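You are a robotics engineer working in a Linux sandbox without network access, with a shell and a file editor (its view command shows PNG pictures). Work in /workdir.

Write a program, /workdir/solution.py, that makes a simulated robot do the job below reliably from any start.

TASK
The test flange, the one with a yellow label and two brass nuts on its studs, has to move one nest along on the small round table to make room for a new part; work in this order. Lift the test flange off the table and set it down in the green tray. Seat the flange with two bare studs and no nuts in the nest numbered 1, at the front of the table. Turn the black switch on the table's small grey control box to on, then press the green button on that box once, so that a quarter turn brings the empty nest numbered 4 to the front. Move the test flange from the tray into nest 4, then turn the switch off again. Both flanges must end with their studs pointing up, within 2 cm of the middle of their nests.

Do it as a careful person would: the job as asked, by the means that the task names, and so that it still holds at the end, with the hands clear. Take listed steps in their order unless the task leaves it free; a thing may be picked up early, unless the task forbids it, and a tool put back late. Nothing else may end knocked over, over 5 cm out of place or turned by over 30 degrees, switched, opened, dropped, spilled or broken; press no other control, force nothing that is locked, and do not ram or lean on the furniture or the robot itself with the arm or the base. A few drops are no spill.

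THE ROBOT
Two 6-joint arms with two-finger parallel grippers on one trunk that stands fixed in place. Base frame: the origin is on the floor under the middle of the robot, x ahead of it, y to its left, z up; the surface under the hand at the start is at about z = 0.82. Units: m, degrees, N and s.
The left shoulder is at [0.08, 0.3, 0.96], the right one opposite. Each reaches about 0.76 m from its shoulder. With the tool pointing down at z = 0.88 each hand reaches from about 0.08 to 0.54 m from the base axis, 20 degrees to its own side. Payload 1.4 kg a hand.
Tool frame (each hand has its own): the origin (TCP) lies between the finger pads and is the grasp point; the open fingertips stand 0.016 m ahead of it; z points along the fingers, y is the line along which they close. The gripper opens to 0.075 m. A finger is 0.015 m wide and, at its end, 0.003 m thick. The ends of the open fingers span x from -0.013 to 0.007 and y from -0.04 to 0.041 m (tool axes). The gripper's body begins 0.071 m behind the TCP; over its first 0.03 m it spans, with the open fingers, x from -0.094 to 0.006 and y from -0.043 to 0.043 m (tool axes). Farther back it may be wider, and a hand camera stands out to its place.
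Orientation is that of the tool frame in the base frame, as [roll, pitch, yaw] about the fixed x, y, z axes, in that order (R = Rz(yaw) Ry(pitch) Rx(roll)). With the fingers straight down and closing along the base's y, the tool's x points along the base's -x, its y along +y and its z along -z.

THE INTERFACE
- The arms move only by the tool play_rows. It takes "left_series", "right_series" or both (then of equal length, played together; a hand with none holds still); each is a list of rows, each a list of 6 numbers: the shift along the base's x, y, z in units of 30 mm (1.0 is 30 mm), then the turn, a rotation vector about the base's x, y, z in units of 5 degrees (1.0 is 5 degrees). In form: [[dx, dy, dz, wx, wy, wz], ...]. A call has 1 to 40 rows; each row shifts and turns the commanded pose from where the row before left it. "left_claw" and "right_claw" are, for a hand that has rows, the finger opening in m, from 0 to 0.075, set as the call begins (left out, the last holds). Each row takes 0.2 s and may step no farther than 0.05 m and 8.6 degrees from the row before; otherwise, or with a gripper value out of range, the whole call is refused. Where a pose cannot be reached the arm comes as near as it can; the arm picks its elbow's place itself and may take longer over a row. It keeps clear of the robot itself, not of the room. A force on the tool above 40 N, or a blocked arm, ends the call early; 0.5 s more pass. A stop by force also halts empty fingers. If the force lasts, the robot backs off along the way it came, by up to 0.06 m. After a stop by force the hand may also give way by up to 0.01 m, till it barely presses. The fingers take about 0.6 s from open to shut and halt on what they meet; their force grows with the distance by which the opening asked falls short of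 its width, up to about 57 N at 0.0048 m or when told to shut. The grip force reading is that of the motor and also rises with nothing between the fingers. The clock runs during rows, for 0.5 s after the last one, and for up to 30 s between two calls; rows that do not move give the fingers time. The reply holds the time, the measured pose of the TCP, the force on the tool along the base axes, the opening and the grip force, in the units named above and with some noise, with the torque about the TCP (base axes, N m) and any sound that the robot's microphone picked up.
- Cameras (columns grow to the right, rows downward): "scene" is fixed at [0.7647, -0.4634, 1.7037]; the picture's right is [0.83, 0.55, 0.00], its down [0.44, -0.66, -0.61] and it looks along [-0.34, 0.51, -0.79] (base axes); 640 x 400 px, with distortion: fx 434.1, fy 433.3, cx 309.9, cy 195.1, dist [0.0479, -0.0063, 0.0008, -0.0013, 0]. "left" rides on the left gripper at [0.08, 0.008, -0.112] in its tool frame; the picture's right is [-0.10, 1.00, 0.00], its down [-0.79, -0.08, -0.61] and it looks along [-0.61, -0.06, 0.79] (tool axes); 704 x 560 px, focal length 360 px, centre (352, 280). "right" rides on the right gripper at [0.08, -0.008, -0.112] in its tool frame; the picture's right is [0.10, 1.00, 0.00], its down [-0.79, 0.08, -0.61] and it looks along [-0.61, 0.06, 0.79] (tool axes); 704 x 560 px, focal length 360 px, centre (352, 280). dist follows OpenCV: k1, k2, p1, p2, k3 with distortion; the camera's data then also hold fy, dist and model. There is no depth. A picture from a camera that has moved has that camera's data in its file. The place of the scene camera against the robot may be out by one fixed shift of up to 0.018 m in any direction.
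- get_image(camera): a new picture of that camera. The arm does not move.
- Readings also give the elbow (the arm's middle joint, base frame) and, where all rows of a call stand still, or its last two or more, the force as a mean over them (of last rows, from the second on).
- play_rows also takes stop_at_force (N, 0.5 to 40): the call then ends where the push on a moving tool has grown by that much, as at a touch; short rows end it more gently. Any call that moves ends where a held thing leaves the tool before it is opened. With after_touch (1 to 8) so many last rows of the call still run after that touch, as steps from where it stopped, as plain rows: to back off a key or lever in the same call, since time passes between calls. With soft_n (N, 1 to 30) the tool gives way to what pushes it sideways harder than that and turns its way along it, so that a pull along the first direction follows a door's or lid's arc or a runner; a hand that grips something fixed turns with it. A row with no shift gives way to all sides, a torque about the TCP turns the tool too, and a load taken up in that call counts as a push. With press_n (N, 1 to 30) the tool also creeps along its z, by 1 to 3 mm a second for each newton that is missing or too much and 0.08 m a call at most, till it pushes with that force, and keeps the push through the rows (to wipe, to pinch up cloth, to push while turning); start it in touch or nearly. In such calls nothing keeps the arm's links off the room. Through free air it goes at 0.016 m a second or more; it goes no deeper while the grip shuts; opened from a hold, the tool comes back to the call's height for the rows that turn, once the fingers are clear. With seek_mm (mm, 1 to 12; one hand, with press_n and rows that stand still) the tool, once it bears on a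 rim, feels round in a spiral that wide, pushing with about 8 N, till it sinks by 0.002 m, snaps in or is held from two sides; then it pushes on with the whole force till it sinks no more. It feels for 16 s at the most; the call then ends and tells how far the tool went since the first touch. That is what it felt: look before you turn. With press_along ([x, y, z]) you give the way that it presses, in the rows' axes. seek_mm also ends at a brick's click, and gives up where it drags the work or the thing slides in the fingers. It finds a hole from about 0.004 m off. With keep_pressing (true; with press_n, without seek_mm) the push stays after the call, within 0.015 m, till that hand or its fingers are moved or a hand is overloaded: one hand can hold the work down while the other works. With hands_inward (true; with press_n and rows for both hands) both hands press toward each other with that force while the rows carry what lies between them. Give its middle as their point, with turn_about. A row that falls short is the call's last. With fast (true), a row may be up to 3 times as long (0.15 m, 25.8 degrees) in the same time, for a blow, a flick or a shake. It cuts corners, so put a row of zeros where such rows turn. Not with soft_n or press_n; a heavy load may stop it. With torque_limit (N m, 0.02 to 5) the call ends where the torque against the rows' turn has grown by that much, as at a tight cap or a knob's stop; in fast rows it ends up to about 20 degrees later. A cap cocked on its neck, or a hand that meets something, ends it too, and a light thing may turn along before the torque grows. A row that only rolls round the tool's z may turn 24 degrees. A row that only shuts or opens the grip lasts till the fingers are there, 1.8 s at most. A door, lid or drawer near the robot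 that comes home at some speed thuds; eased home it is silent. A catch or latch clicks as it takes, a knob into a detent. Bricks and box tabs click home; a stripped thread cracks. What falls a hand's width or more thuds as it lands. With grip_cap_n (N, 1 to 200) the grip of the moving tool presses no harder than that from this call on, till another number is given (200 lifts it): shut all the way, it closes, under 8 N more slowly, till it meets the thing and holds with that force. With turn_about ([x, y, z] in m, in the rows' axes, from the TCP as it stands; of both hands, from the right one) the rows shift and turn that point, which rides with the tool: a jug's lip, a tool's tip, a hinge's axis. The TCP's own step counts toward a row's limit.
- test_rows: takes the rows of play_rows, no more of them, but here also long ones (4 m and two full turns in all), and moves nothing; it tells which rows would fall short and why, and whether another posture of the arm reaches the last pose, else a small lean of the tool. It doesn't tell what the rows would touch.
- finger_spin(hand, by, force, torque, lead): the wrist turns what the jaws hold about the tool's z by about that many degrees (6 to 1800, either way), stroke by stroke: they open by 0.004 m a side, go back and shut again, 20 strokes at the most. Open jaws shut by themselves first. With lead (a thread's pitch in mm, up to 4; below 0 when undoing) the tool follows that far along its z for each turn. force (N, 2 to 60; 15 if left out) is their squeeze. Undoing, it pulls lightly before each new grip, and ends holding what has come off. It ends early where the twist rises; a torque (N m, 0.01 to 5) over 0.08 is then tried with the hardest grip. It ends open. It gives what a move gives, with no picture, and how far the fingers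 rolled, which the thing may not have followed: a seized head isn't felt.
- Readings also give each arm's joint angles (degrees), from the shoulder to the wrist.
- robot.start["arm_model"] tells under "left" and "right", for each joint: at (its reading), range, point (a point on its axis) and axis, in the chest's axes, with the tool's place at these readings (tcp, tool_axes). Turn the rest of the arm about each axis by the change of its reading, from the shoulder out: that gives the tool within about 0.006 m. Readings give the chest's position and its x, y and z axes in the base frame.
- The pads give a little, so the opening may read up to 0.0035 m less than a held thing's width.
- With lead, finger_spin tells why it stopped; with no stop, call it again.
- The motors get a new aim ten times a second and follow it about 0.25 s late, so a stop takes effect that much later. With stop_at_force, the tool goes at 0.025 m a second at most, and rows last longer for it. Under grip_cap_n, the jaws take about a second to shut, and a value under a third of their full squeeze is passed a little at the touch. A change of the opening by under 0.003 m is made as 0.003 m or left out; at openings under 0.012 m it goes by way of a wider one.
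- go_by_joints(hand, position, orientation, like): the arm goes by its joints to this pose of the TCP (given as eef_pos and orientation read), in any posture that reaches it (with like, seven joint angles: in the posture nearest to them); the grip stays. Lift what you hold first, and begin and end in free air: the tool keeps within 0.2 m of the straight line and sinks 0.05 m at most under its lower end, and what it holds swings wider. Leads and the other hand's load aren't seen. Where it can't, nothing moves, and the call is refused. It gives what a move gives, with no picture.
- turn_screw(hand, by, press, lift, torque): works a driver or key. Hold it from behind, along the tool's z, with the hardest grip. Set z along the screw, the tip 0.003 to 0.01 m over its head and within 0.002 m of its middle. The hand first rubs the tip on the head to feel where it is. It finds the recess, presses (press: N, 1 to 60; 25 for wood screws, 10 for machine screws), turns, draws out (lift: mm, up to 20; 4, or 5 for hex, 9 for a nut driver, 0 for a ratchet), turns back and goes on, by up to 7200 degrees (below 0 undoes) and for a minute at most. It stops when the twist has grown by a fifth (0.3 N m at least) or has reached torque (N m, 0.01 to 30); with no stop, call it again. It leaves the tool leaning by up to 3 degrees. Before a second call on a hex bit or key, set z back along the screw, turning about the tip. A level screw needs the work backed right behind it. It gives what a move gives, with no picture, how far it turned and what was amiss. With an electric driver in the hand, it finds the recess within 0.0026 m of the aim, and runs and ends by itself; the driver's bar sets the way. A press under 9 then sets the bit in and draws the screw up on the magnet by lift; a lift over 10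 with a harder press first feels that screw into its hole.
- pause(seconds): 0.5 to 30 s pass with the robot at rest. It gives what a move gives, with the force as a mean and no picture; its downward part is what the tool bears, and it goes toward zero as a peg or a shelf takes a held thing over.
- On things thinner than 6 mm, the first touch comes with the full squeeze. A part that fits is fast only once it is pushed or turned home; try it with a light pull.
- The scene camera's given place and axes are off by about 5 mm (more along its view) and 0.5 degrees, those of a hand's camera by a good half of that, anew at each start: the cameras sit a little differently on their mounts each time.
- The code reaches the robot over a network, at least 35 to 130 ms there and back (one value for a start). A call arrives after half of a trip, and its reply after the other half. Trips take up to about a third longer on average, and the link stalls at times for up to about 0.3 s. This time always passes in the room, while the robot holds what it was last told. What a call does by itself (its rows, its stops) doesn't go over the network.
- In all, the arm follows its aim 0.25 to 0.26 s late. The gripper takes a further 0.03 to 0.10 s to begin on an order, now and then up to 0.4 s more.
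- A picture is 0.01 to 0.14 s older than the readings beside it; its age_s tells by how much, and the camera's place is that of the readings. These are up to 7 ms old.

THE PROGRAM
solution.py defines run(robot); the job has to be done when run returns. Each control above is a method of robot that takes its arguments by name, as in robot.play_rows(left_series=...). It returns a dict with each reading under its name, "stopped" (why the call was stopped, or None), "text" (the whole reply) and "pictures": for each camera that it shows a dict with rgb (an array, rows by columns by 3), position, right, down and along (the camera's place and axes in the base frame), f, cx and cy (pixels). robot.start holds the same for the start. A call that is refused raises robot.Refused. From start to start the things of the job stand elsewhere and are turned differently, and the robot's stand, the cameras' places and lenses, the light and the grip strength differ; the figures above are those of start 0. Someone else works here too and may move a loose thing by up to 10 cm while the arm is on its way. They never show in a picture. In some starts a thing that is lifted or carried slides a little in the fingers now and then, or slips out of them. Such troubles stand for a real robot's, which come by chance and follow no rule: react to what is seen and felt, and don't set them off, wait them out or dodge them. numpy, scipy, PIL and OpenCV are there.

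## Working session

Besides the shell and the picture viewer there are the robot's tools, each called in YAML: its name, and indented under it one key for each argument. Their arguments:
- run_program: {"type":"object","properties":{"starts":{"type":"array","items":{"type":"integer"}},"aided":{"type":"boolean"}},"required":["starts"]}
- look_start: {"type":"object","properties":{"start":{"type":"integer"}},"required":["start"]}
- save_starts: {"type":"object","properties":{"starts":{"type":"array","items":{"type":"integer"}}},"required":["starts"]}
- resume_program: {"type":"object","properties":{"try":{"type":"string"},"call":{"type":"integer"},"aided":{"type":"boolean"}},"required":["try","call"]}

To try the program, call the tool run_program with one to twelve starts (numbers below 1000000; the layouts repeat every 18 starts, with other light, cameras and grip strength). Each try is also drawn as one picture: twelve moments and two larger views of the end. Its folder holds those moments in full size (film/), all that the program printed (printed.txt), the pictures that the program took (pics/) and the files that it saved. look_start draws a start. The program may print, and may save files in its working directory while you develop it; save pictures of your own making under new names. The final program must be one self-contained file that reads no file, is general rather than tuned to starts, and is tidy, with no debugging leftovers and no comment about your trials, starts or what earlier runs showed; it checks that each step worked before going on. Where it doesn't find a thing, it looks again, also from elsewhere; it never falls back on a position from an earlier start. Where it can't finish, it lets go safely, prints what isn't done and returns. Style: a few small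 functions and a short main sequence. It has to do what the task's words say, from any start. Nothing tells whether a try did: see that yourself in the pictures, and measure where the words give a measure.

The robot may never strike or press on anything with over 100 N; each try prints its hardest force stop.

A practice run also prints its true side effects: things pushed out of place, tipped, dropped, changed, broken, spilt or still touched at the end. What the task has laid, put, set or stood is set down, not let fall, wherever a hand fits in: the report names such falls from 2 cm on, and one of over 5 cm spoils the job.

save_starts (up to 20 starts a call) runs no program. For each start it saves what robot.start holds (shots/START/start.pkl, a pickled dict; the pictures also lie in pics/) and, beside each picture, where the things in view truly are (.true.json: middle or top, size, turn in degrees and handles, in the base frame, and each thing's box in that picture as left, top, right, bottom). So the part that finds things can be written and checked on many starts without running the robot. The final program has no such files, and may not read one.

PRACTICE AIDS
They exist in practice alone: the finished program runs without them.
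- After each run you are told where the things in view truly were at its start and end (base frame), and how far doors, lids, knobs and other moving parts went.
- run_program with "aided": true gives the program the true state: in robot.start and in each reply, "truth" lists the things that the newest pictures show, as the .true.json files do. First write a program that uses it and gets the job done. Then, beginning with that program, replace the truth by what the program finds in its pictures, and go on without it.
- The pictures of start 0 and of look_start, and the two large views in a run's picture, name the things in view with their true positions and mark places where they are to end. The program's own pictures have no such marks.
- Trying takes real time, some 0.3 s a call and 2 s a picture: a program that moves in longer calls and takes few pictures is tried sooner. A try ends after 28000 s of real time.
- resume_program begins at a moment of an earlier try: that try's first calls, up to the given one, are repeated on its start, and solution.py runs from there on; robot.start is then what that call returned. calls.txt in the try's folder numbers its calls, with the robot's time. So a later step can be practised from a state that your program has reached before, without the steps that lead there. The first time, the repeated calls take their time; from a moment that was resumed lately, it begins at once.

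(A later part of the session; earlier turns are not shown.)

```bash
cd /workdir/dev; cat s2_vis.py s3_arm.py
```

```text
# ---------------------------------------------------------------- fitting outlines to pictures

@dataclass
class Fit:
    pose: np.ndarray
    support: float
    shown: float


def camera_pose(picture):
    axes = np.array([picture["right"], picture["down"], picture["along"]]).T
    return pose(picture["position"], Rotation.from_matrix(axes).as_matrix())


class View:
    """A picture with its camera's pose, its gradients, and a mask of where it shows the room."""

    def __init__(self, picture, T, green=False):
        self.picture, self.T = picture, T
        self.K = np.array([[picture["f"], 0, picture["cx"] - 0.5], [0, picture.get("fy", picture["f"]), picture["cy"] - 0.5], [0, 0, 1]])
        rgb = cv2.undistort(np.ascontiguousarray(picture["rgb"], np.uint8), self.K, np.array(picture.get("dist", np.zeros(5)), float))
        self.colour = np.log(cv2.GaussianBlur(np.float32(rgb), (0, 0), 0.8) + 20)
        shade = np.maximum(self.colour[..., 0], self.colour[..., 2]) - self.colour[..., 1] if green else self.colour.min(2)
        self.gx, self.gy = cv2.Sobel(shade, -1, 1, 0, scale=0.125), cv2.Sobel(shade, -1, 0, 1, scale=0.125)
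        self.free = np.pad(np.ones(np.subtract(shade.shape, 6), np.uint8), 3)

    def green(self):
        """The same view with the edges of green things only."""
        view = View(self.picture, self.T, green=True)
        view.free = self.free
        return view

    def hide(self, points):
        points = points[apply(inv(self.T), points)[:, 2] > 0.01]
        if len(points):
            outline = [cv2.convexHull(np.int32(self.project(points)))]
            cv2.fillPoly(self.free, outline, 0)
            cv2.polylines(self.free, outline, True, 0, 7)

    def eye(self, T):
        return apply(inv(T), self.T[:3, 3])

    def project(self, X):
        c = (X - self.T[:3, 3]) @ self.T[:3, :3]
        return c[..., :2] / np.maximum(c[..., 2:], 0.01) * self.K.diagonal()[:2] + self.K[:2, 2]

    def ground(self, uv, z):
        ray = self.T[:3, :3] @ inv(self.K) @ [*uv, 1]
        return self.T[:3, 3] + ray * (z - self.T[2, 3]) / ray[2]

    def normals(self, X, D):
        uv = self.project(X)
        d = self.project(X + 1e-4 * D) - uv
        return uv, d[..., ::-1] * [-1, 1] / (norm(d, axis=-1, keepdims=True) + 1e-12)

    @staticmethod
    def sample(image, uv):
        grid = np.float32(uv).reshape(len(uv), -1, 2)
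        return cv2.remap(image, grid, None, cv2.INTER_LINEAR).reshape(uv.shape[:-1] + image.shape[2:])

    def match(self, edges, reach):
        """For each edge: pixel, normal, offset to the best edge of the picture, its merit, and whether it shows."""
        uv, n = self.normals(edges[:, :3], edges[:, 3:6])
        offsets = np.arange(-2 * reach, 2 * reach + 0.01, 0.25 if reach < 3 else 0.5)
        line = uv[:, None] + offsets[:, None] * n[:, None]
        gx, gy = self.sample(self.gx, line), self.sample(self.gy, line)
        g = gx * n[:, :1] + gy * n[:, 1:]
        g = np.where(edges[:, 6:] == 0, np.abs(g), g * edges[:, 6:]).clip(0)
        peak = np.pad((g[:, 1:-1] >= g[:, :-2]) & (g[:, 1:-1] > g[:, 2:]), ((0, 0), (1, 1))) * self.sample(self.free, line)
        size = np.hypot(gx, gy) + 1e-6
        merit = peak * g ** 2 / (size ** 2 + 0.02 ** 2) * (g / size) ** 4 * np.exp(-0.5 * (offsets / reach) ** 2)
        best = np.argmax(merit * np.sqrt(g), 1)
        return uv, n, offsets[best], merit[np.arange(len(edges)), best], self.sample(self.free, uv) > 0

    def support(self, model, T, reach=1.0):
        *_, merit, shown = self.match(placed(T, model(self.eye(T))), reach)
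        return merit[shown].sum() / max(1, shown.sum()), shown.mean()

    def refine(self, model, T, prior, sigma, reach):
        """Pulls the model onto the picture's edges from up to about reach pixels away."""
        for reach in np.geomspace(reach, 1, 7):
            edges = placed(T, model(self.eye(T)))
            uv, n, offset, merit, shown = self.match(edges, reach)
            slope = np.stack([((self.project(edges[:, :3] + 1e-5 * e) - uv) * n).sum(1) / 1e-5 for e in np.eye(3)], 1)
            J, step = np.c_[slope, np.cross(edges[:, :3] - T[:3, 3], slope)], np.zeros(6)
            for _ in range(4):
                w = shown * merit / (1 + ((offset - J @ step) / (0.6 * reach)) ** 2) / max(1.5, reach) ** 2
                step = np.linalg.solve(J.T @ (J * w[:, None]) + np.diag(sigma ** -2.0), J.T @ (w * offset) - gap(T, prior) / sigma ** 2)
            T = nudge(T, step)
        return Fit(T, *self.support(model, T))

    def edge_maps(self, reach):
        """How clearly an edge of each of 16 directions lies within reach of each pixel: signed, then unsigned."""
        size = np.hypot(self.gx, self.gy) + 1e-6
        strength = self.free * size ** 2 / (size ** 2 + 0.025 ** 2)
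        disc = cv2.getStructuringElement(cv2.MORPH_ELLIPSE, (2 * reach + 1,) * 2)
        maps = []
        for a in np.arange(16) * np.pi / 8:
            along = ((self.gx * np.cos(a) + self.gy * np.sin(a)) / size).clip(0) ** 16
            maps.append(cv2.blur(cv2.dilate(np.float32(strength * along), disc), (reach | 1,) * 2))
        signed = np.array(maps)
        unsigned = np.maximum(signed, np.roll(signed, 8, 0))
        return np.concatenate([m - 0.7 * m.mean(0) for m in (signed, unsigned)]) * self.free

    def best_nudges(self, maps, model, T, nudges, count):
        edges = model(self.eye(T))
        edges = edges[np.linspace(0, len(edges) - 1, min(len(edges), 130)).astype(int)]
        scores = []
        for part in np.array_split(nudges, 1 + len(nudges) // 3000):
            poses = pose(T[:3, 3] + part[:, :3], Rotation.from_rotvec(part[:, 3:]).as_matrix() @ T[:3, :3])
            ways = edges[:, 3:6] * np.where(edges[:, 6:] < 0, -1, 1) @ np.swapaxes(poses[:, :3, :3], 1, 2)
            uv, n = self.normals(apply(poses, edges[:, :3]), ways)
            k = np.rint(np.arctan2(n[..., 1], n[..., 0]) * 8 / np.pi).astype(int) % 16 + 16 * (edges[:, 6] == 0)
            u, v = (np.rint(uv[..., i]).clip(0, maps.shape[2 - i] - 1).astype(int) for i in (0, 1))
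            scores.extend(maps[k, v, u].mean(1))
        return [(scores[i], nudge(T, nudges[i])) for i in np.argsort(scores)[:-count - 1:-1]]

    def search(self, model, guess, span, yaws=(0,), slack=0.004, samples=20000):
        """The best fits within span of the guess, turned by each of the yaws; the best comes first."""
        rng = np.random.default_rng(0)
        reach = int(np.clip(round(slack * self.K[0, 0] / norm(self.eye(guess))), 1, 8))
        maps, rough, distinct = self.edge_maps(reach), [], []
        for yaw in yaws:
            prior = pose(guess[:3, 3], turn("z", yaw) @ guess[:3, :3])
            nudges = rng.uniform(-1, 1, (samples // len(yaws), 6)) * span
            rough += [(score, T, prior) for score, T in self.best_nudges(maps, model, prior, nudges, 60)]
        for score, T, prior in sorted(rough, key=lambda r: -r[0]):
            if len(distinct) < 24 and all(apart(T, U) > 2 * slack or abs(yaw_of(T) - yaw_of(U)) > 10 for _, U, _ in distinct):
                distinct.append((score, T, prior))
        for i, (score, T, prior) in enumerate(distinct):
            for scale in (1, 0.7, 0.5):
                nudges = rng.normal(size=(200, 6)) * scale * np.minimum(span / 2, spread(slack, slack, 1.7, 3.5))
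                (score, T), = self.best_nudges(maps, model, T, np.vstack([np.zeros(6), nudges]), 1)
            distinct[i] = score, T, prior
        fits = [self.refine(model, T, prior, 0.7 * span, reach) for _, T, prior in sorted(distinct, key=lambda r: -r[0])[:6]]
        return sorted(fits, key=lambda fit: -fit.support * fit.shown)


# ---------------------------------------------------------------- one arm

GIVE = (1 / 80, 1 / 80, 1 / 10, 1 / 10, 1 / 10)  # rad per N m, from the shoulder's pitch to the tool's roll
FINGER_HULL = np.vstack([FINGER, [[0.007, 0.034, -0.058], [-0.075, 0.002, -0.058], [-0.075, 0.034, -0.058]]])
BODY_HULL = np.array(list(product((0.007, -0.094), (-0.075, 0.075), (-0.058, -0.085))))


class Arm:
    """Poses are those of the fingers in the room: the pose that the motors read, times self.bias."""

    def __init__(self, robot, hand):
        self.robot, self.hand, self.state = robot, hand, robot.start
        self.bias, self.load = np.eye(4), None
        self.aim = self.target = self.read()
        model = robot.start["arm_model"][hand]
        points = np.array(model["point"]) + robot.start["chest position"]
        axis = np.array(model["axis"][5])
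        wrist = points[5] + (points[6] - points[5]) @ axis * axis
        self.base = np.r_[points[0, :2], points[1, 2]]
        self.links = [norm(b - a) for a, b in zip([self.base, *points[[1, 3, 4]]], [*points[[1, 3, 4]], wrist])]
        self.wrist = np.array(model["tool_axes"]) @ (wrist - model["tcp"] - robot.start["chest position"])
        picture = robot.start["pictures"][hand]
        self.mount = inv(self.read()) @ camera_pose(picture)
        fingers = View(picture, self.mount).refine(fingers_model, np.eye(4), np.eye(4), spread(0.003, 0.003, 0.3, 0.3), 9)
        self.lens = inv(fingers.pose) @ self.mount if fingers.support > 0.5 else self.mount

    def reading(self, name):
        return self.state[f"{self.hand}_{name}"]

    def read(self):
        return pose(self.reading("eef_pos"), turn("xyz", self.reading("orientation")))

    def tool(self):
        return self.read() @ self.bias

    def holds(self):
        return self.reading("opening") > 0.003

    def bearing(self, p):
        return np.degrees(np.arctan2(p[..., 1] - self.base[1], p[..., 0] - self.base[0]))

    def posture(self, T):
        """For stacked poses: whether the arm reaches them with room to spare, and its joints' places and axes."""
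        T = T @ inv(self.bias)
        offset, upper, fore, hand = self.links
        wrist, z = apply(T, [self.wrist])[:, 0], T[:, :3, 2]
        out = (wrist - self.base) * [1, 1, 0]
        out /= norm(out, axis=1)[:, None]
        across = np.cross([0, 0, 1], out)
        aside = (z * across).sum(1)
        link = (z - aside[:, None] * across) / np.sqrt(1 - aside ** 2 + 1e-9)[:, None]
        shoulder, knuckle = self.base + offset * out, wrist - hand * link
        u, h = ((knuckle - shoulder) * out).sum(1), knuckle[:, 2] - shoulder[:, 2]
        bend = np.arccos(((u ** 2 + h ** 2 - upper ** 2 - fore ** 2) / (2 * upper * fore)).clip(-1, 1))
        rise = np.arctan2(u, h) - np.arctan2(fore * np.sin(bend), upper + fore * np.cos(bend))
        elbow = shoulder + upper * (np.sin(rise)[:, None] * out + np.cos(rise)[:, None] * [0, 0, 1])
        pitch = np.degrees(np.pi - np.arctan2((link * out).sum(1), -link[:, 2]) - rise - bend) - 13.75
        swing = np.cross(across, link)
        reached = ((np.abs(np.degrees(bend) - 85) < 71) & (np.abs(pitch) < 83) & (np.abs(aside) < 0.9)
                   & ((swing * T[:, :3, 0]).sum(1) > -0.2) & (u > 0.03))
        return reached, [(shoulder, across), (elbow, across), (knuckle, across), (wrist, swing), (wrist, z)]

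    def reaches(self, T):
        return self.posture(T[None])[0][0]

    def raised(self, T, height):
        """The pose raised to at least that height, and drawn back as far as the arm's reach asks."""
        back = np.r_[self.base[:2] - T[:2, 3], 0]
        for distance in np.arange(0, 0.1, 0.004):
            U = pose(distance * back / norm(back)) @ lifted(T, max(0.0, height - T[2, 3]))
            if self.reaches(U):
                return U
        return lifted(T, max(0.0, height - T[2, 3]))

    def aim_for(self, T):
        """The pose to command so that the joints give way to T under the load (upward force, point on the tool)."""
        aim = T @ inv(self.bias)
        if self.load:
            force, point = self.load
            for give, (pivot, axis) in reversed(list(zip(GIVE, self.posture(T[None])[1]))):
                torque = np.cross(apply(T, point) - pivot[0], [0, 0, force]) @ axis[0]
                aim = pose(pivot[0], Rotation.from_rotvec(-give * torque * axis[0]).as_matrix()) @ pose(-pivot[0]) @ aim
        return aim

    def play(self, aims, step=0.03, claw=None, rest=0):
        """Runs the commanded pose through the aims; false if the move ended early."""
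        rows = []
        for aim in aims:
            d = gap(aim, self.aim)
            n = int(np.ceil(max(norm(d[:3]) / step, norm(d[3:]) / (3.5 * step), 1e-9)))
            rows += [list(np.r_[d[:3] / 0.03, np.degrees(d[3:]) / 5] / n)] * n
            self.aim = aim
        rows += [[0.0] * 6] * rest
        grip = {} if claw is None else {f"{self.hand}_claw": claw}
        for first in range(0, len(rows), 40):
            self.state = self.robot.play_rows(**{f"{self.hand}_series": rows[first:first + 40]}, **grip)
            if self.state["stopped"] or norm(gap(self.read(), self.aim)[:3]) > 0.03 and not self.load and first + 40 >= len(rows):
                self.recover()
                return False
        return True

    def recover(self):
        """After a move that ended early, commands a known pose a little above the hand."""
        if not self.holds():
            self.load = None
        self.target = self.raised(self.tool(), self.tool()[2, 3] + 0.015)
        self.aim = self.aim_for(self.target)
        angles = Rotation.from_matrix(self.aim[:3, :3]).as_euler("xyz", degrees=True)
        try:
            self.state = self.robot.go_by_joints(hand=self.hand, position=list(self.aim[:3, 3]), orientation=list(angles),
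                                                 like=self.reading("joint angles"))
        except self.robot.Refused:
            self.target = self.tool()
            self.aim = self.aim_for(self.target)

    def move(self, *targets, **how):
        self.target = targets[-1]
        return self.play([self.aim_for(T) for T in targets], **how)

    def travel(self, T, **how):
        """Goes to T by way of the travel height, unless it is close by."""
        near = norm(gap(T, self.target) * [1, 1, 0, 0.15, 0.15, 0.15]) < 0.025
        return self.move(*([] if near else [self.raised(U, TRAVEL_HEIGHT) for U in (self.target, T)]), T, **how)

    def settle(self, across=0.002, height=0.0025):
        """Takes out what friction has left between the hand and its target, harder where the hand sticks."""
        last = np.inf
        for _ in range(5):
            d = gap(self.target @ inv(self.bias), self.read())
            if norm(d[:2]) < across and abs(d[2]) < height:
                break
            d[2] *= 1.8 if abs(d[2]) > 0.7 * last else 1
            last = abs(d[2])
            if norm(gap(nudge(self.aim, d), self.aim_for(self.target))[:3]) > 0.035 or not self.play([nudge(self.aim, d)]):
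                return False
        return True

    def fingers(self, opening):
        return self.play([], claw=opening, rest=3)

    def look(self):
        picture = self.robot.get_image(camera=self.hand)["pictures"][self.hand]
        view = View(picture, self.lens)
        for k in (1, -1):
            view.hide((FINGER_HULL + [0, self.reading("opening") / 2, 0]) * [1, k, 1])
        view.hide(BODY_HULL)
        view.T = camera_pose(picture) @ inv(self.mount) @ self.bias @ self.lens
        return view

    def correct(self, view, seen, true):
        """Sets the bias so that a landmark appears where it truly is."""
        change = true @ inv(seen)
        view.T, self.target = change @ view.T, change @ self.target
        self.bias = inv(self.read()) @ change @ self.tool()

    def vantage(self, p, distance, height, lean, swing=0.0):
        """A pose from which the hand's camera sees the point p."""
        heading = self.bearing(p) + swing
        spot = np.r_[p[:2] - distance * turn("z", heading)[:2, 0], height]
        poses = hand_pose(spot, heading, np.arange(lean, 60, 2.0))
        return self.raised(poses[self.posture(poses)[0].argmax()], height)

    def park(self):
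        home = hand_pose([0.33, 1.1 * self.base[1], 1.02], 0, 25)
        if norm(gap(home, self.target)) > 0.01:
            self.travel(home, claw=OPEN)
```

```bash
cd /workdir/dev; cat s4_cell.py
```

```text
# ---------------------------------------------------------------- the work cell: where things are

@dataclass
class Flange:
    name: str
    nuts: bool
    weight: float
    grip_height: float
    pose: np.ndarray = None

    @property
    def model(self):
        return partial(flange_model, nuts=self.nuts)


def outside(T, half, points):
    """How far the points lie outside an upright oblong block; negative within it."""
    q = np.abs((points[..., :2] - T[:2, 3]) @ T[:2, :2]) - half
    return norm(q.clip(0), axis=-1) + q.max(-1).clip(None, 0)


def first_good(fits, least):
    return next((fit.pose for fit in fits if fit.support > least and fit.shown > 0.4), None)


class Cell:
    def __init__(self, robot):
        self.robot = robot
        self.arms = [Arm(robot, "left"), Arm(robot, "right")]
        self.test, self.bare = Flange("test flange", True, 2.3, 0.0295), Flange("bare flange", False, 2.1, 0.0265)
        self.table = self.tray = self.box = None
        self.scene_shift = np.eye(4)

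    def scene(self, picture=None):
        picture = picture or self.robot.get_image(camera="scene")["pictures"]["scene"]
        return View(picture, self.scene_shift @ camera_pose(picture))

    def arm_for(self, T):
        return min(self.arms, key=lambda arm: norm(arm.base[:2] - T[:2, 3]))

    def other(self, arm):
        return self.arms[arm is self.arms[0]]

    def nest(self, quarters=0):
        """The nest that stands so many quarter turns on from the front, as the pose of a flange in it."""
        return self.table @ flat(0, 0, 0, 90 * quarters) @ flat(-NEST_RADIUS, 0, 0, 90)

    def floor_at(self, T):
        if apart(T, self.table) < TABLE_RADIUS and T[2, 3] > TRAY_RIM:
            return TABLE_TOP
        return TRAY_FLOOR if self.tray is not None and outside(self.tray, TRAY_HALF, T[:3, 3]) < 0 else BENCH

    def align(self, arm, view):
        """Corrects the arm's bias on the round table; false if the table does not show."""
        seen = first_good(view.search(table_model, self.table, spread(0.015, 0.012, 2, 3), slack=0.005, samples=4000), 0.4)
        if seen is None:
            seen = first_good(view.search(table_model, self.table, spread(0.05, 0.04, 6, 7), slack=0.007), 0.4)
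        if seen is not None:
            arm.correct(view, seen, self.table)
        return seen is not None

    def find_table(self):
        """Finds the round table and brings all three cameras into line with it."""
        views = (self.scene(picture) for picture in (self.robot.start["pictures"]["scene"], None))
        for view in views:
            rough = first_good(view.search(table_model, flat(0.75, 0, TABLE_TOP), spread(0.25, 0.001, 0.3, 6), (-12, 0, 12), 0.007, 50000), 0.35)
            if rough is not None:
                break
            for arm in self.arms:
                arm.park()
        else:
            raise Stuck("the round table is not to be seen")
        rough = view.refine(table_model, rough, rough, spread(0.03, 0.012, 0.5, 3), 1.5).pose
        sights = [self.sight_table(arm, flat(*rough[:2, 3], TABLE_TOP, yaw_of(rough))) for arm in self.arms]
        levelled = []
        for arm, (view, seen) in zip(self.arms, sights):
            pivot = apply(arm.tool(), arm.wrist)
            levelled.append(pivot + turn("z", yaw_of(rough)) @ seen[:3, :3].T @ (seen[:3, 3] - pivot))
        self.table = flat(*np.mean(levelled, 0)[:2], TABLE_TOP, yaw_of(rough))
        self.scene_shift = pose(self.table[:3, 3] - rough[:3, 3])
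        for arm, (view, seen) in zip(self.arms, sights):
            arm.correct(view, seen, self.table)
        return [view for view, _ in sights]

    def sight_table(self, arm, guess):
        for distance, height in ((0.34, 1.02), (0.30, 1.05), (0.38, 1.0)):
            arm.travel(arm.vantage(guess[:3, 3], distance, height, 30), rest=1)
            view = arm.look()
            seen = first_good(view.search(table_model, guess, spread(0.055, 0.045, 6, 7), slack=0.007, samples=50000), 0.45)
            if seen is not None:
                return view, seen
        raise Stuck(f"the {arm.hand} hand does not see the round table")

    def views(self, arm, near):
        """Ever new views of a place: from the scene camera with the arms away, then from the arm's camera."""
        for each in self.arms:
            each.park()
        yield self.scene()
        for distance, swing in ((0.10, 0), (0.16, 30), (0.16, -30), (0.02, 0)):
            arm.travel(arm.vantage(near[:3, 3], distance, near[2, 3] + 0.18, 10, swing), rest=1)
            yield arm.look()

    def spot_tray(self, view, guess=None):
        view = view.green()
        if guess is not None:
            fits = view.search(tray_model, guess, spread(0.015, 0.006, 1, 4), slack=0.004, samples=2000)
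            return first_good(fits, 0.4)
        green = view.colour[..., 1] - np.maximum(view.colour[..., 0], view.colour[..., 2]) > 0.15
        count, _, stats, middles = cv2.connectedComponentsWithStats(np.uint8(green))
        if count < 2:
            return None
        x, y, _ = view.ground(middles[1 + stats[1:, cv2.CC_STAT_AREA].argmax()], BENCH + 0.015)
        return first_good(view.search(tray_model, flat(x, y, BENCH), spread(0.07, 0.003, 0.5, 5), range(0, 180, 10), 0.007, 30000), 0.35)

    def spot_box(self, view, guess=None):
        if guess is not None:
            return first_good(view.search(box_model, guess, spread(0.025, 0.015, 3, 4), slack=0.003, samples=8000), 0.45)
        fits = view.search(box_model, flat(0.6, -0.2, BOX_TOP), spread(0.25, 0.003, 0.5, 7), (-14, 0, 14), 0.004, 60000)
        colours = [view.sample(view.colour, view.project(apply(fit.pose, [BUTTON])))[0] for fit in fits]
        return first_good([fit for fit, (r, g, b) in zip(fits, colours) if g > max(r, b) + 0.1], 0.4)

    def is_flange(self, view, flange, fit):
        """Whether a fit lies where this flange can lie, and has brass nuts or none as it should."""
        T = fit.pose
        if abs(T[2, 3] - self.floor_at(T)) > 0.02 or apply(inv(self.table), T[:3, 3])[0] > 0.02:
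            return False
        eye = view.eye(T)
        nuts = np.vstack([side(loop(circle(x, 0, 0.008), z, 0.004), eye, 1) for x in (STUD, -STUD) for z in (0.009, 0.012)])
        around = loop(PLATE * 1.2, 0, 0.01)
        warmth = [np.median(view.sample(view.colour, view.project(apply(T, e[:, :3]))) @ [1, 0, -1]) for e in (nuts, around)]
        return (warmth[0] - warmth[1] > 0.2) == flange.nuts

    def hide_tray_walls(self, view):
        corners = apply(self.tray, np.c_[oblong(0, 0, *(2 * TRAY_HALF)), np.zeros(4)])
        for a, b in zip(corners, np.roll(corners, -1, 0)):
            if np.cross(view.T[:3, 3] - a, b - a)[2] > 0:
                view.hide(np.array([a + t * (b - a) + [0, 0, z] for t in np.linspace(0, 1, 12) for z in (0, TRAY_RIM - BENCH)]))

    def spot_flange(self, view, flange, guess):
        """The flange close to where it is thought to be."""
        if self.floor_at(guess) == TRAY_FLOOR:
            self.hide_tray_walls(view)
        fits = view.search(flange.model, guess, spread(0.015, 0.007, 5, 8), slack=0.002, samples=30000)
        return first_good([fit for fit in fits if self.is_flange(view, flange, fit)], 0.45)

    def seek_flange(self, view, flange, near, within):
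        """The flange anywhere within that distance, turned any way, on the bench, in the tray or on the round table."""
        fits = []
        for z in (BENCH, TABLE_TOP):
            fits += view.search(flange.model, flat(*near[:2, 3], z), spread(within, 0.004, 1.5, 6), range(0, 180, 12), 0.004, int(2e6 * within ** 2))
        fits.sort(key=lambda fit: -fit.support * fit.shown)
        return first_good([fit for fit in fits if self.is_flange(view, flange, fit)], 0.42)

    def find(self, what, spot, near, first_views):
        """Tries spot on the views at hand and then on new ones."""
        for views in (first_views, self.views(self.arm_for(near), near)):
            for view in views:
                found = spot(view)
                if found is not None:
                    return found
        raise Stuck(f"the {what} is not to be seen")

    def survey(self):
        views = self.find_table() + [self.scene(self.robot.start["pictures"]["scene"])]
        front, bench = self.nest(), self.table @ flat(-0.32, 0, BENCH - TABLE_TOP)
        self.tray = self.find("green tray", self.spot_tray, bench @ flat(0, 0.2, 0), views[2:])
        self.box = self.find("control box", self.spot_box, bench @ flat(0.1, -0.2, 0), views[:0:-1])
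        self.test.pose = self.find(self.test.name, partial(self.seek_flange, flange=self.test, near=front, within=0.1), front, views)
        self.bare.pose = self.find(self.bare.name, partial(self.seek_flange, flange=self.bare, near=bench, within=0.22), bench, views[:0:-1])

    def room(self, points, flange):
        """How far each row of points keeps from the furniture and from the flange that is not being moved."""
        other = self.bare if flange is self.test else self.test
        tray, z = outside(self.tray, TRAY_HALF, points), points[..., 2]
        blocks = [(np.abs(tray + 0.003) - 0.003, TRAY_RIM), (tray, TRAY_FLOOR),
                  (norm(points[..., :2] - self.table[:2, 3], axis=-1) - TABLE_RADIUS, TABLE_TOP),
                  (outside(self.box @ flat(0.012, -0.025, 0), [0.056, 0.066], points), BOX_TOP + 0.025),
                  (outside(other.pose, [0.055, 0.03], points), other.pose[2, 3] + STUD_TOP),
                  (points[..., 0] - 0.13, 1.0)]
        return np.min([z - BENCH] + [np.maximum(away - 0.01, z - top) for away, top in blocks], axis=(0, -1))


# ---------------------------------------------------------------- choosing grips and places

HAND = np.array([[0.006, k * y, z] for k in (1, -1) for y, z in ((0.024, 0.016), (0.026, 0), (0.032, -0.015), (0.04, -0.03), (0.054, -0.058), (0.05, -0.085))]
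                + [[x, 0, -0.121] for x in (0.03, 0.045, 0.06, 0.072)]
                + [[x, y, z] for x, z in ((0.088, -0.108), (0.1, -0.124), (0.072, -0.121)) for y in (-0.02, 0.02)])


def hand_costs(cell, arm, flange, poses):
    """Infinite where the hand cannot be; else the higher, the tighter and the more askew it is."""
    costs = np.full(len(poses), np.inf)
    reached = arm.posture(poses)[0]
    T = poses[reached]
    room = cell.room(apply(T, HAND), flange)
    askew = np.abs(T[:, :3, 1] @ [0, 0, 1]) + np.abs(np.sin(np.arctan2(-T[:, 0, 1], T[:, 1, 1]) - np.radians(arm.bearing(T[:, :3, 3]))))
    costs[reached] = np.where(room > 0.002, (0.011 - room).clip(0) / 0.003 + 2 * askew, np.inf)
    return costs


def rocked(T, angle):
    """The flange stood on one long side by that angle, which lifts the hand's camera clear."""
    return lifted(T, 0.0355 * abs(np.sin(np.radians(angle)))) @ pose(R=turn("x", angle))


def nest_places(cell):
    options = list(product((0, 180), (0, 6, -6, 15, -15, 30, -30, 50, -50, 70, -70), (0, 5, -5, 10, -10)))
    poses = [rocked(cell.nest() @ flat(0, 0, 0, half + yaw), rock) for half, yaw, rock in options]
    return np.array(poses), np.array([abs(yaw) / 2 + abs(rock) / 2 for _, yaw, rock in options])


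def tray_places(cell):
    shifts = np.array(list(product(np.arange(-0.075, 0.08, 0.0125), np.arange(-0.0375, 0.04, 0.0125), [TRAY_FLOOR - BENCH])))
    poses, costs = [], []
    for yaw, rock in product(range(0, 360, 10), (0, 5, -5, 10, -10, 15, -15)):
        T = flat(*cell.tray[:2, 3], BENCH, yaw_of(cell.tray)) @ pose(shifts) @ rocked(flat(0, 0, 0, yaw), rock)
        rim = apply(T, np.c_[PLATE, np.zeros(len(PLATE))][::4])
        margin = np.minimum(-outside(cell.tray, TRAY_HALF - 0.005, rim), norm(rim[..., :2] - cell.table[:2, 3], axis=-1) - TABLE_RADIUS).min(1)
        poses.append(T[margin > 0.012])
        costs.append(((0.03 - margin).clip(0) / 0.005 + norm(shifts, axis=1) / 0.1 + abs(rock) / 4)[margin > 0.012])
    return np.concatenate(poses), np.concatenate(costs)


def best_place(cell, arm, flange, held, places):
    """The cost and the pose of the hand for setting down a flange that it holds at the pose held."""
    poses = places[0] @ inv(held)
    costs = places[1] + hand_costs(cell, arm, flange, poses)
    return costs.min(), poses[costs.argmin()]


def best_grip(cell, arm, flange):
    """A pose of the hand on one of the studs with which it can also reach the front nest."""
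    T = flange.pose
    end, swing, lean = np.array(list(product((STUD, -STUD), range(-70, 71, 7), range(30, 74, 2)))).T
    local = hand_pose(np.c_[end, 0 * end, 0 * end + flange.grip_height], arm.bearing(T[:3, 3]) - yaw_of(T) + swing, lean)
    costs = hand_costs(cell, arm, flange, T @ local) + lean / 5
    best, least, places = None, np.inf, nest_places(cell)
    for i in np.argsort(costs):
        if costs[i] >= least:
            break
        total = costs[i] + min(60, best_place(cell, arm, flange, inv(local[i]), places)[0])
        if total < least:
            best, least = T @ local[i], total
    if best is None:
        raise Stuck(f"the {flange.name} lies out of the hand's reach")
    return best


def watching_pose(cell, watcher, other_hand):
    """A pose from which the watcher's camera sees the front nest, well clear of the other hand."""
    extent, nest = np.vstack([HAND, BODY_HULL, [[0, 0, -0.2]]]), cell.nest()[:3, 3]
    for distance, swing in product(np.arange(0.16, 0.3, 0.02), (20, 32)):
        T = watcher.vantage(nest, distance, 1.0, 30, -swing * np.sign(watcher.base[1]))
        if norm(apply(T, extent)[:, None] - apply(other_hand, extent), axis=2).min() > 0.1:
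            break
    return T
```

```bash
cd /workdir/dev; cat s5_task.py; cat shim.py
```

```text
# ---------------------------------------------------------------- moving a flange

def hover_over(arm, T, height=0.055):
    return arm.raised(T, T[2, 3] + height)


def look_for(cell, arm, flange):
    """Updates the flange's pose from where the hand is, or else from elsewhere; true if it had not moved."""
    view, before = arm.look(), flange.pose
    if before[2, 3] > TRAY_RIM:
        cell.align(arm, view)
    seen = cell.spot_flange(view, flange, before)
    if seen is None:
        seek = partial(cell.seek_flange, flange=flange, near=before, within=0.16)
        flange.pose = cell.find(flange.name, seek, before, [view])
        return False
    flange.pose = seen
    return apart(seen, before) < 0.012


def pick_up(cell, arm, flange):
    """Lifts the flange by a stud and gives its pose in the hand, or None if that did not work."""
    cell.other(arm).park()
    arm.travel(hover_over(arm, best_grip(cell, arm, flange)), claw=AJAR, rest=1)
    if not look_for(cell, arm, flange):
        return None
    grip = best_grip(cell, arm, flange)
    if not (arm.travel(hover_over(arm, grip, 0.04)) and arm.move(lifted(grip, 0.002), step=0.015)):
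        return None
    arm.target = grip
    if not arm.settle():
        return None
    arm.fingers(0.0)
    if not 0.005 < arm.reading("opening") < 0.0115:
        let_go(arm)
        return None
    held = inv(arm.tool()) @ flange.pose
    arm.load = (-flange.weight, apply(held, [0, 0, 0.006]))
    arm.move(grip, lifted(grip, 0.012), arm.raised(grip, max(TRAVEL_HEIGHT, grip[2, 3] + 0.045)), step=0.015)
    return held


def let_go(arm):
    arm.load = None
    arm.fingers(AJAR)
    arm.move(hover_over(arm, arm.target, 0.07), step=0.02, rest=1)


def check_tray(cell, view):
    """Updates the tray's pose; true if it had not moved."""
    before, seen = cell.tray, cell.spot_tray(view, cell.tray)
    if seen is None:
        seen = cell.spot_tray(cell.scene())
    if seen is not None:
        cell.tray = seen
    return apart(cell.tray, before) < 0.012


def planned(cell, arm, flange, held, places):
    cost, place = best_place(cell, arm, flange, held, places(cell))
    if not np.isfinite(cost):
        raise Stuck(f"the hand finds no way to set down the {flange.name}")
    return place


def ease_down(cell, arm, flange, held, place, stir=0.0):
    """Lowers the hand until the flange bears on what is under it, slides it round by stir, and lets go."""
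    if arm.holds():
        arm.move(place, step=0.01)
        arm.load = None
        around = [pose((x, 1.4 * y, -0.012)) @ place for x, y in circle(0, 0, stir, 8)[[*range(8), 0]] if stir]
        arm.move(lifted(place, -0.012), *around, lifted(place, -0.012), place, step=0.012)
    where = arm.tool() @ held
    flange.pose = flat(*where[:2, 3], cell.floor_at(where), yaw_of(where))
    let_go(arm)


def set_in_tray(cell, arm, flange, held):
    for _ in range(4):
        place = planned(cell, arm, flange, held, tray_places)
        arm.travel(arm.raised(place, TRAVEL_HEIGHT - 0.01), step=0.025, rest=1)
        if not arm.holds() or check_tray(cell, arm.look()):
            break
    if arm.holds():
        place = planned(cell, arm, flange, held, tray_places)
        arm.move(hover_over(arm, place), lifted(place, 0.01), step=0.015)
        arm.settle(0.004, 0.006)
    ease_down(cell, arm, flange, held, place)


def seat_in_nest(cell, arm, flange, held):
    """The other hand's camera shows how the flange hangs over the nest."""
    watcher, place = cell.other(arm), planned(cell, arm, flange, held, nest_places)
    arm.travel(hover_over(arm, place, 0.04), step=0.025)
    if arm.holds():
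        watcher.travel(watching_pose(cell, watcher, place), claw=OPEN, rest=1)
    for height in (0.014, 0.009):
        if not arm.holds():
            break
        view = watcher.look()
        arm.look()
        if cell.align(watcher, view):
            fit = view.search(flange.model, arm.tool() @ held, spread(0.012, 0.01, 8, 12), slack=0.003, samples=30000)[0]
            if fit.support > 0.4:
                held = inv(arm.tool()) @ fit.pose
        place = planned(cell, arm, flange, held, nest_places)
        arm.move(lifted(place, height), step=0.012)
        arm.settle(0.0015, 0.004)
    watcher.look()
    ease_down(cell, arm, flange, held, place, stir=0.005)
    watcher.look()


def in_tray(cell, flange, strict):
    rim = apply(flange.pose, np.c_[PLATE, np.zeros(len(PLATE))])
    return outside(cell.tray, TRAY_HALF, rim).max() < 0.003 and tilt_of(flange.pose) < 8


def in_nest(cell, flange, strict):
    if strict:
        return apart(flange.pose, cell.nest()) < 0.009 and tilt_of(flange.pose) < 1.6 and flange.pose[2, 3] < TABLE_TOP + 0.0025
    return apart(flange.pose, cell.nest()) < 0.015


def transfer(cell, arm, flange, set_down, arrived):
    """Moves the flange until the hand's camera shows it in its place."""
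    tries = 0
    for _ in range(14):
        held = pick_up(cell, arm, flange)
        if held is None:
            continue
        set_down(cell, arm, flange, held)
        tries += 1
        look_for(cell, arm, flange)
        if arrived(cell, flange, strict=tries < 3):
            return
    raise Stuck(f"the {flange.name} does not get to its place")


# ---------------------------------------------------------------- the control box

def switch_angle(view, box):
    """Where the blade of the switch points, in degrees from the box's own ahead."""
    angles = np.arange(ON, OFF + 1, 3.0)
    return angles[np.argmax([view.support(blade_model, box @ flat(0, 0, 0, angle), 1.5)[0] for angle in angles])]


def look_at_box(cell, arm):
    cell.other(arm).park()
    for distance, swing in ((0.05, 0), (0.09, 15), (0.09, -15)):
        arm.travel(arm.vantage(apply(cell.box, BUTTON / 3), distance, BOX_TOP + 0.1, 30, swing), claw=OPEN, rest=1)
        view = arm.look()
        seen = cell.spot_box(view, cell.box)
        if seen is not None:
            cell.box = seen
            return switch_angle(view, seen)
    raise Stuck("the hand does not see the control box")


def hover_at_box(cell, arm, local, claw):
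    """Brings the hand over a pose given in the box's frame and finds the box again from there."""
    arm.travel(hover_over(arm, cell.box @ local), claw=claw, rest=1)
    seen = cell.spot_box(arm.look(), cell.box)
    if seen is not None:
        cell.box = seen
    return seen is not None


def least_lean(arm, poses_at):
    for lean in range(26, 62, 2):
        if arm.posture(np.array([lifted(T, 0.015) for T in poses_at(lean)]))[0].all():
            return lean
    raise Stuck("the control box is out of reach")


def set_switch(cell, goal):
    """Takes the blade of the switch between the fingers and swings the hand about its axis."""
    arm = cell.arm_for(cell.box)
    for _ in range(4):
        angle = look_at_box(cell, arm)
        if abs(angle - goal) < 10:
            return
        angles = np.linspace(angle, goal + 3 * np.sign(goal), 13)

        def arc(lean):
            return [flat(0, 0, 0, a) @ hand_pose([-0.003, 0, 0.026], 0, lean) for a in angles]

        path = arc(least_lean(arm, lambda lean: [cell.box @ T for T in arc(lean)]))
        if hover_at_box(cell, arm, path[0], 0.03) and arm.move(cell.box @ path[0], step=0.012) and arm.settle():
            arm.fingers(0.0)
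            if arm.holds():
                arm.move(*[cell.box @ T for T in path[1:]], step=0.025, rest=1)
            arm.fingers(0.03)
        arm.move(hover_over(arm, arm.target), step=0.015)
    raise Stuck("the switch does not turn")


def press_button(cell, arm, force):
    """Presses the button once with the tips of the shut fingers; false if the hand did not get there."""
    tip, heading = np.array([0.005, 0, 0.016]), arm.bearing(cell.box[:3, 3]) - yaw_of(cell.box)

    def on_button(lean):
        return hand_pose(BUTTON, heading, lean) @ pose(-tip)

    local = on_button(least_lean(arm, lambda lean: [cell.box @ on_button(lean)]) + 4)
    if not (hover_at_box(cell, arm, local, 0.0) and arm.move(lifted(cell.box @ local, 0.005), step=0.012) and arm.settle()):
        return False
    arm.move(cell.box @ local, step=0.005)
    arm.load = (force, tip)
    arm.move(lifted(cell.box @ local, -0.004), step=0.012, rest=1)
    arm.load = None
    arm.move(cell.box @ local, hover_over(arm, cell.box @ local), step=0.02)
    return True


def quarters_turned(cell, arm):
    """Watches the table until it rests with the bare flange in the front nest (0) or one nest on (1)."""
    for distance, height in ((0.33, 1.02), (0.33, 1.02), (0.30, 1.05), (0.36, 1.0), (0.30, 1.05)):
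        arm.travel(arm.vantage(cell.table[:3, 3], distance, height, 30), claw=OPEN, rest=8)
        view = arm.look()
        if cell.align(arm, view):
            if view.support(ring_model, cell.nest(), 1.5)[0] > 0.3:
                return 1
            if cell.spot_flange(view, cell.bare, cell.nest()) is not None:
                return 0
    raise Stuck("it is not to be seen whether the round table has turned")


def index_table(cell):
    arm = cell.arm_for(cell.box)
    for force in (5, 8, 11):
        if press_button(cell, arm, force) and quarters_turned(cell, cell.other(arm)) == 1:
            cell.bare.pose = cell.nest(1)
            return arm.park()
    raise Stuck("the round table does not turn")


# ---------------------------------------------------------------- the job

def run(robot):
    cell = Cell(robot)
    steps = [
        ("find the things", cell.survey),
        ("test flange into the tray", lambda: transfer(cell, cell.arm_for(cell.tray), cell.test, set_in_tray, in_tray)),
        ("bare flange into nest 1", lambda: transfer(cell, cell.arm_for(cell.bare.pose), cell.bare, seat_in_nest, in_nest)),
        ("switch on", lambda: set_switch(cell, ON)),
        ("quarter turn", lambda: index_table(cell)),
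        ("test flange into nest 4", lambda: transfer(cell, cell.arm_for(cell.tray), cell.test, seat_in_nest, in_nest)),
        ("switch off", lambda: set_switch(cell, OFF)),
    ]
    for done, (_, step) in enumerate(steps):
        try:
            step()
        except Stuck as why:
            print(f"Stopped: {why}. Not done: {', '.join(name for name, _ in steps[done:])}.")
            break
    for arm in cell.arms:
        arm.park()


# ======== practice-only logging ========
import pickle as _pk, traceback as _tb, sys as _sys, time as _time
np.set_printoptions(suppress=True, linewidth=250)
_LOG=[]; _FITS=[]; _T=[0.0]; _N=[0]
def _show(T): return 'None' if T is None else f"{(T[:3,3]*1000).round(1)} yaw {yaw_of(T):.1f} tilt {np.degrees(T[:2,2]).round(1)}"
def _who():
    f=_sys._getframe(2); names=[]
    while f and len(names)<3:
        n=f.f_code.co_name
        if n not in ('play','w','<lambda>','run','_run','<genexpr>','look','scene') and not n.startswith('_'): names.append(n)
        f=f.f_back
    return '<'.join(names)
class _Robot:
    def __init__(s,r): s._r=r; s.start=r.start; s.Refused=r.Refused; _LOG.append(('start',{},r.start,''))
    def __getattr__(s,name):
        def w(**kw):
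            who=_who()
            try: r=getattr(s._r,name)(**kw)
            except s._r.Refused as e:
                print('REFUSED',name,e); _LOG.append((name,kw,str(e),who)); raise
            _LOG.append((name,kw,r,who)); _T[0]=r.get('time_s',_T[0]); _N[0]+=1
            if name=='get_image': print(f"#{len(_LOG)-1} picture {kw['camera']} {who}")
            elif name!='play_rows': print(f"#{len(_LOG)-1} {name} {who}",r['stopped'])
            return r
        return w
_play=Arm.play
def _wplay(s,aims,**kw):
    who=_who(); ok=_play(s,aims,**kw); L=s.state
    extra=[l for l in L['text'].split('\n') if not l.startswith(('left_','right_','chest','time_s','left joints allow','right joints allow'))]
    e=gap(s.tool(),s.target); T=s.target
    print(f"#{len(_LOG)-1} {s.hand[0]} t={L['time_s']:.0f} {who} to={(T[:3,3]*1000).round().astype(int)} h={np.degrees(np.arctan2(-T[0,1],T[1,1])):.0f} l={180-tilt_of(T):.0f} err={(e[:3]*1000).round(1)} {np.degrees(e[3:]).round(1)} op={s.reading('opening')*1000:.1f} {'' if ok else 'EARLY'} {L['stopped'] or ''} {extra or ''}")
    _FITS.append(('play',len(_LOG)-1,s.hand,s.aim.copy(),s.target.copy(),s.bias.copy(),s.load))
    return ok
Arm.play=_wplay
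_search=View.search
def _wsearch(s,model,guess,span,*a,**kw):
    r=_search(s,model,guess,span,*a,**kw); name=getattr(model,'__name__',None) or ('test' if model.keywords['nuts'] else 'bare')
    idx=next((i for i in range(len(_LOG)-1,-1,-1) if isinstance(_LOG[i][2],dict) and any(p is s.picture for p in _LOG[i][2].get('pictures',{}).values())),-1)
    print(f"     {name}@{idx} span={span[0]*1000:.0f} {_show(r[0].pose)} moved={(gap(r[0].pose,guess)[:3]*1000).round()} q={np.round([f.support for f in r[:3]],2)} shown={r[0].shown:.2f}")
    _FITS.append(('fit',idx,name,s.T.copy(),np.packbits(s.free),guess.copy(),span.copy(),[(f.pose,f.support,f.shown) for f in r],s.picture['rgb'].shape))
    return r
View.search=_wsearch
_correct=Arm.correct
def _wcorrect(s,*a):
    _correct(s,*a); print(f"     bias {s.hand} {(s.bias[:3,3]*1000).round(1)} {np.degrees(gap(s.bias,np.eye(4))[3:]).round(1)}")
Arm.correct=_wcorrect
_angle=switch_angle
def switch_angle(*a):
    r=_angle(*a); print('     switch angle',r); return r
_run=run
def run(robot):
    try: _run(_Robot(robot))
    except Exception: print(_tb.format_exc())
    finally: _pk.dump((_LOG,_FITS),open('log.pkl','wb'))
    print('\n'*30)
```

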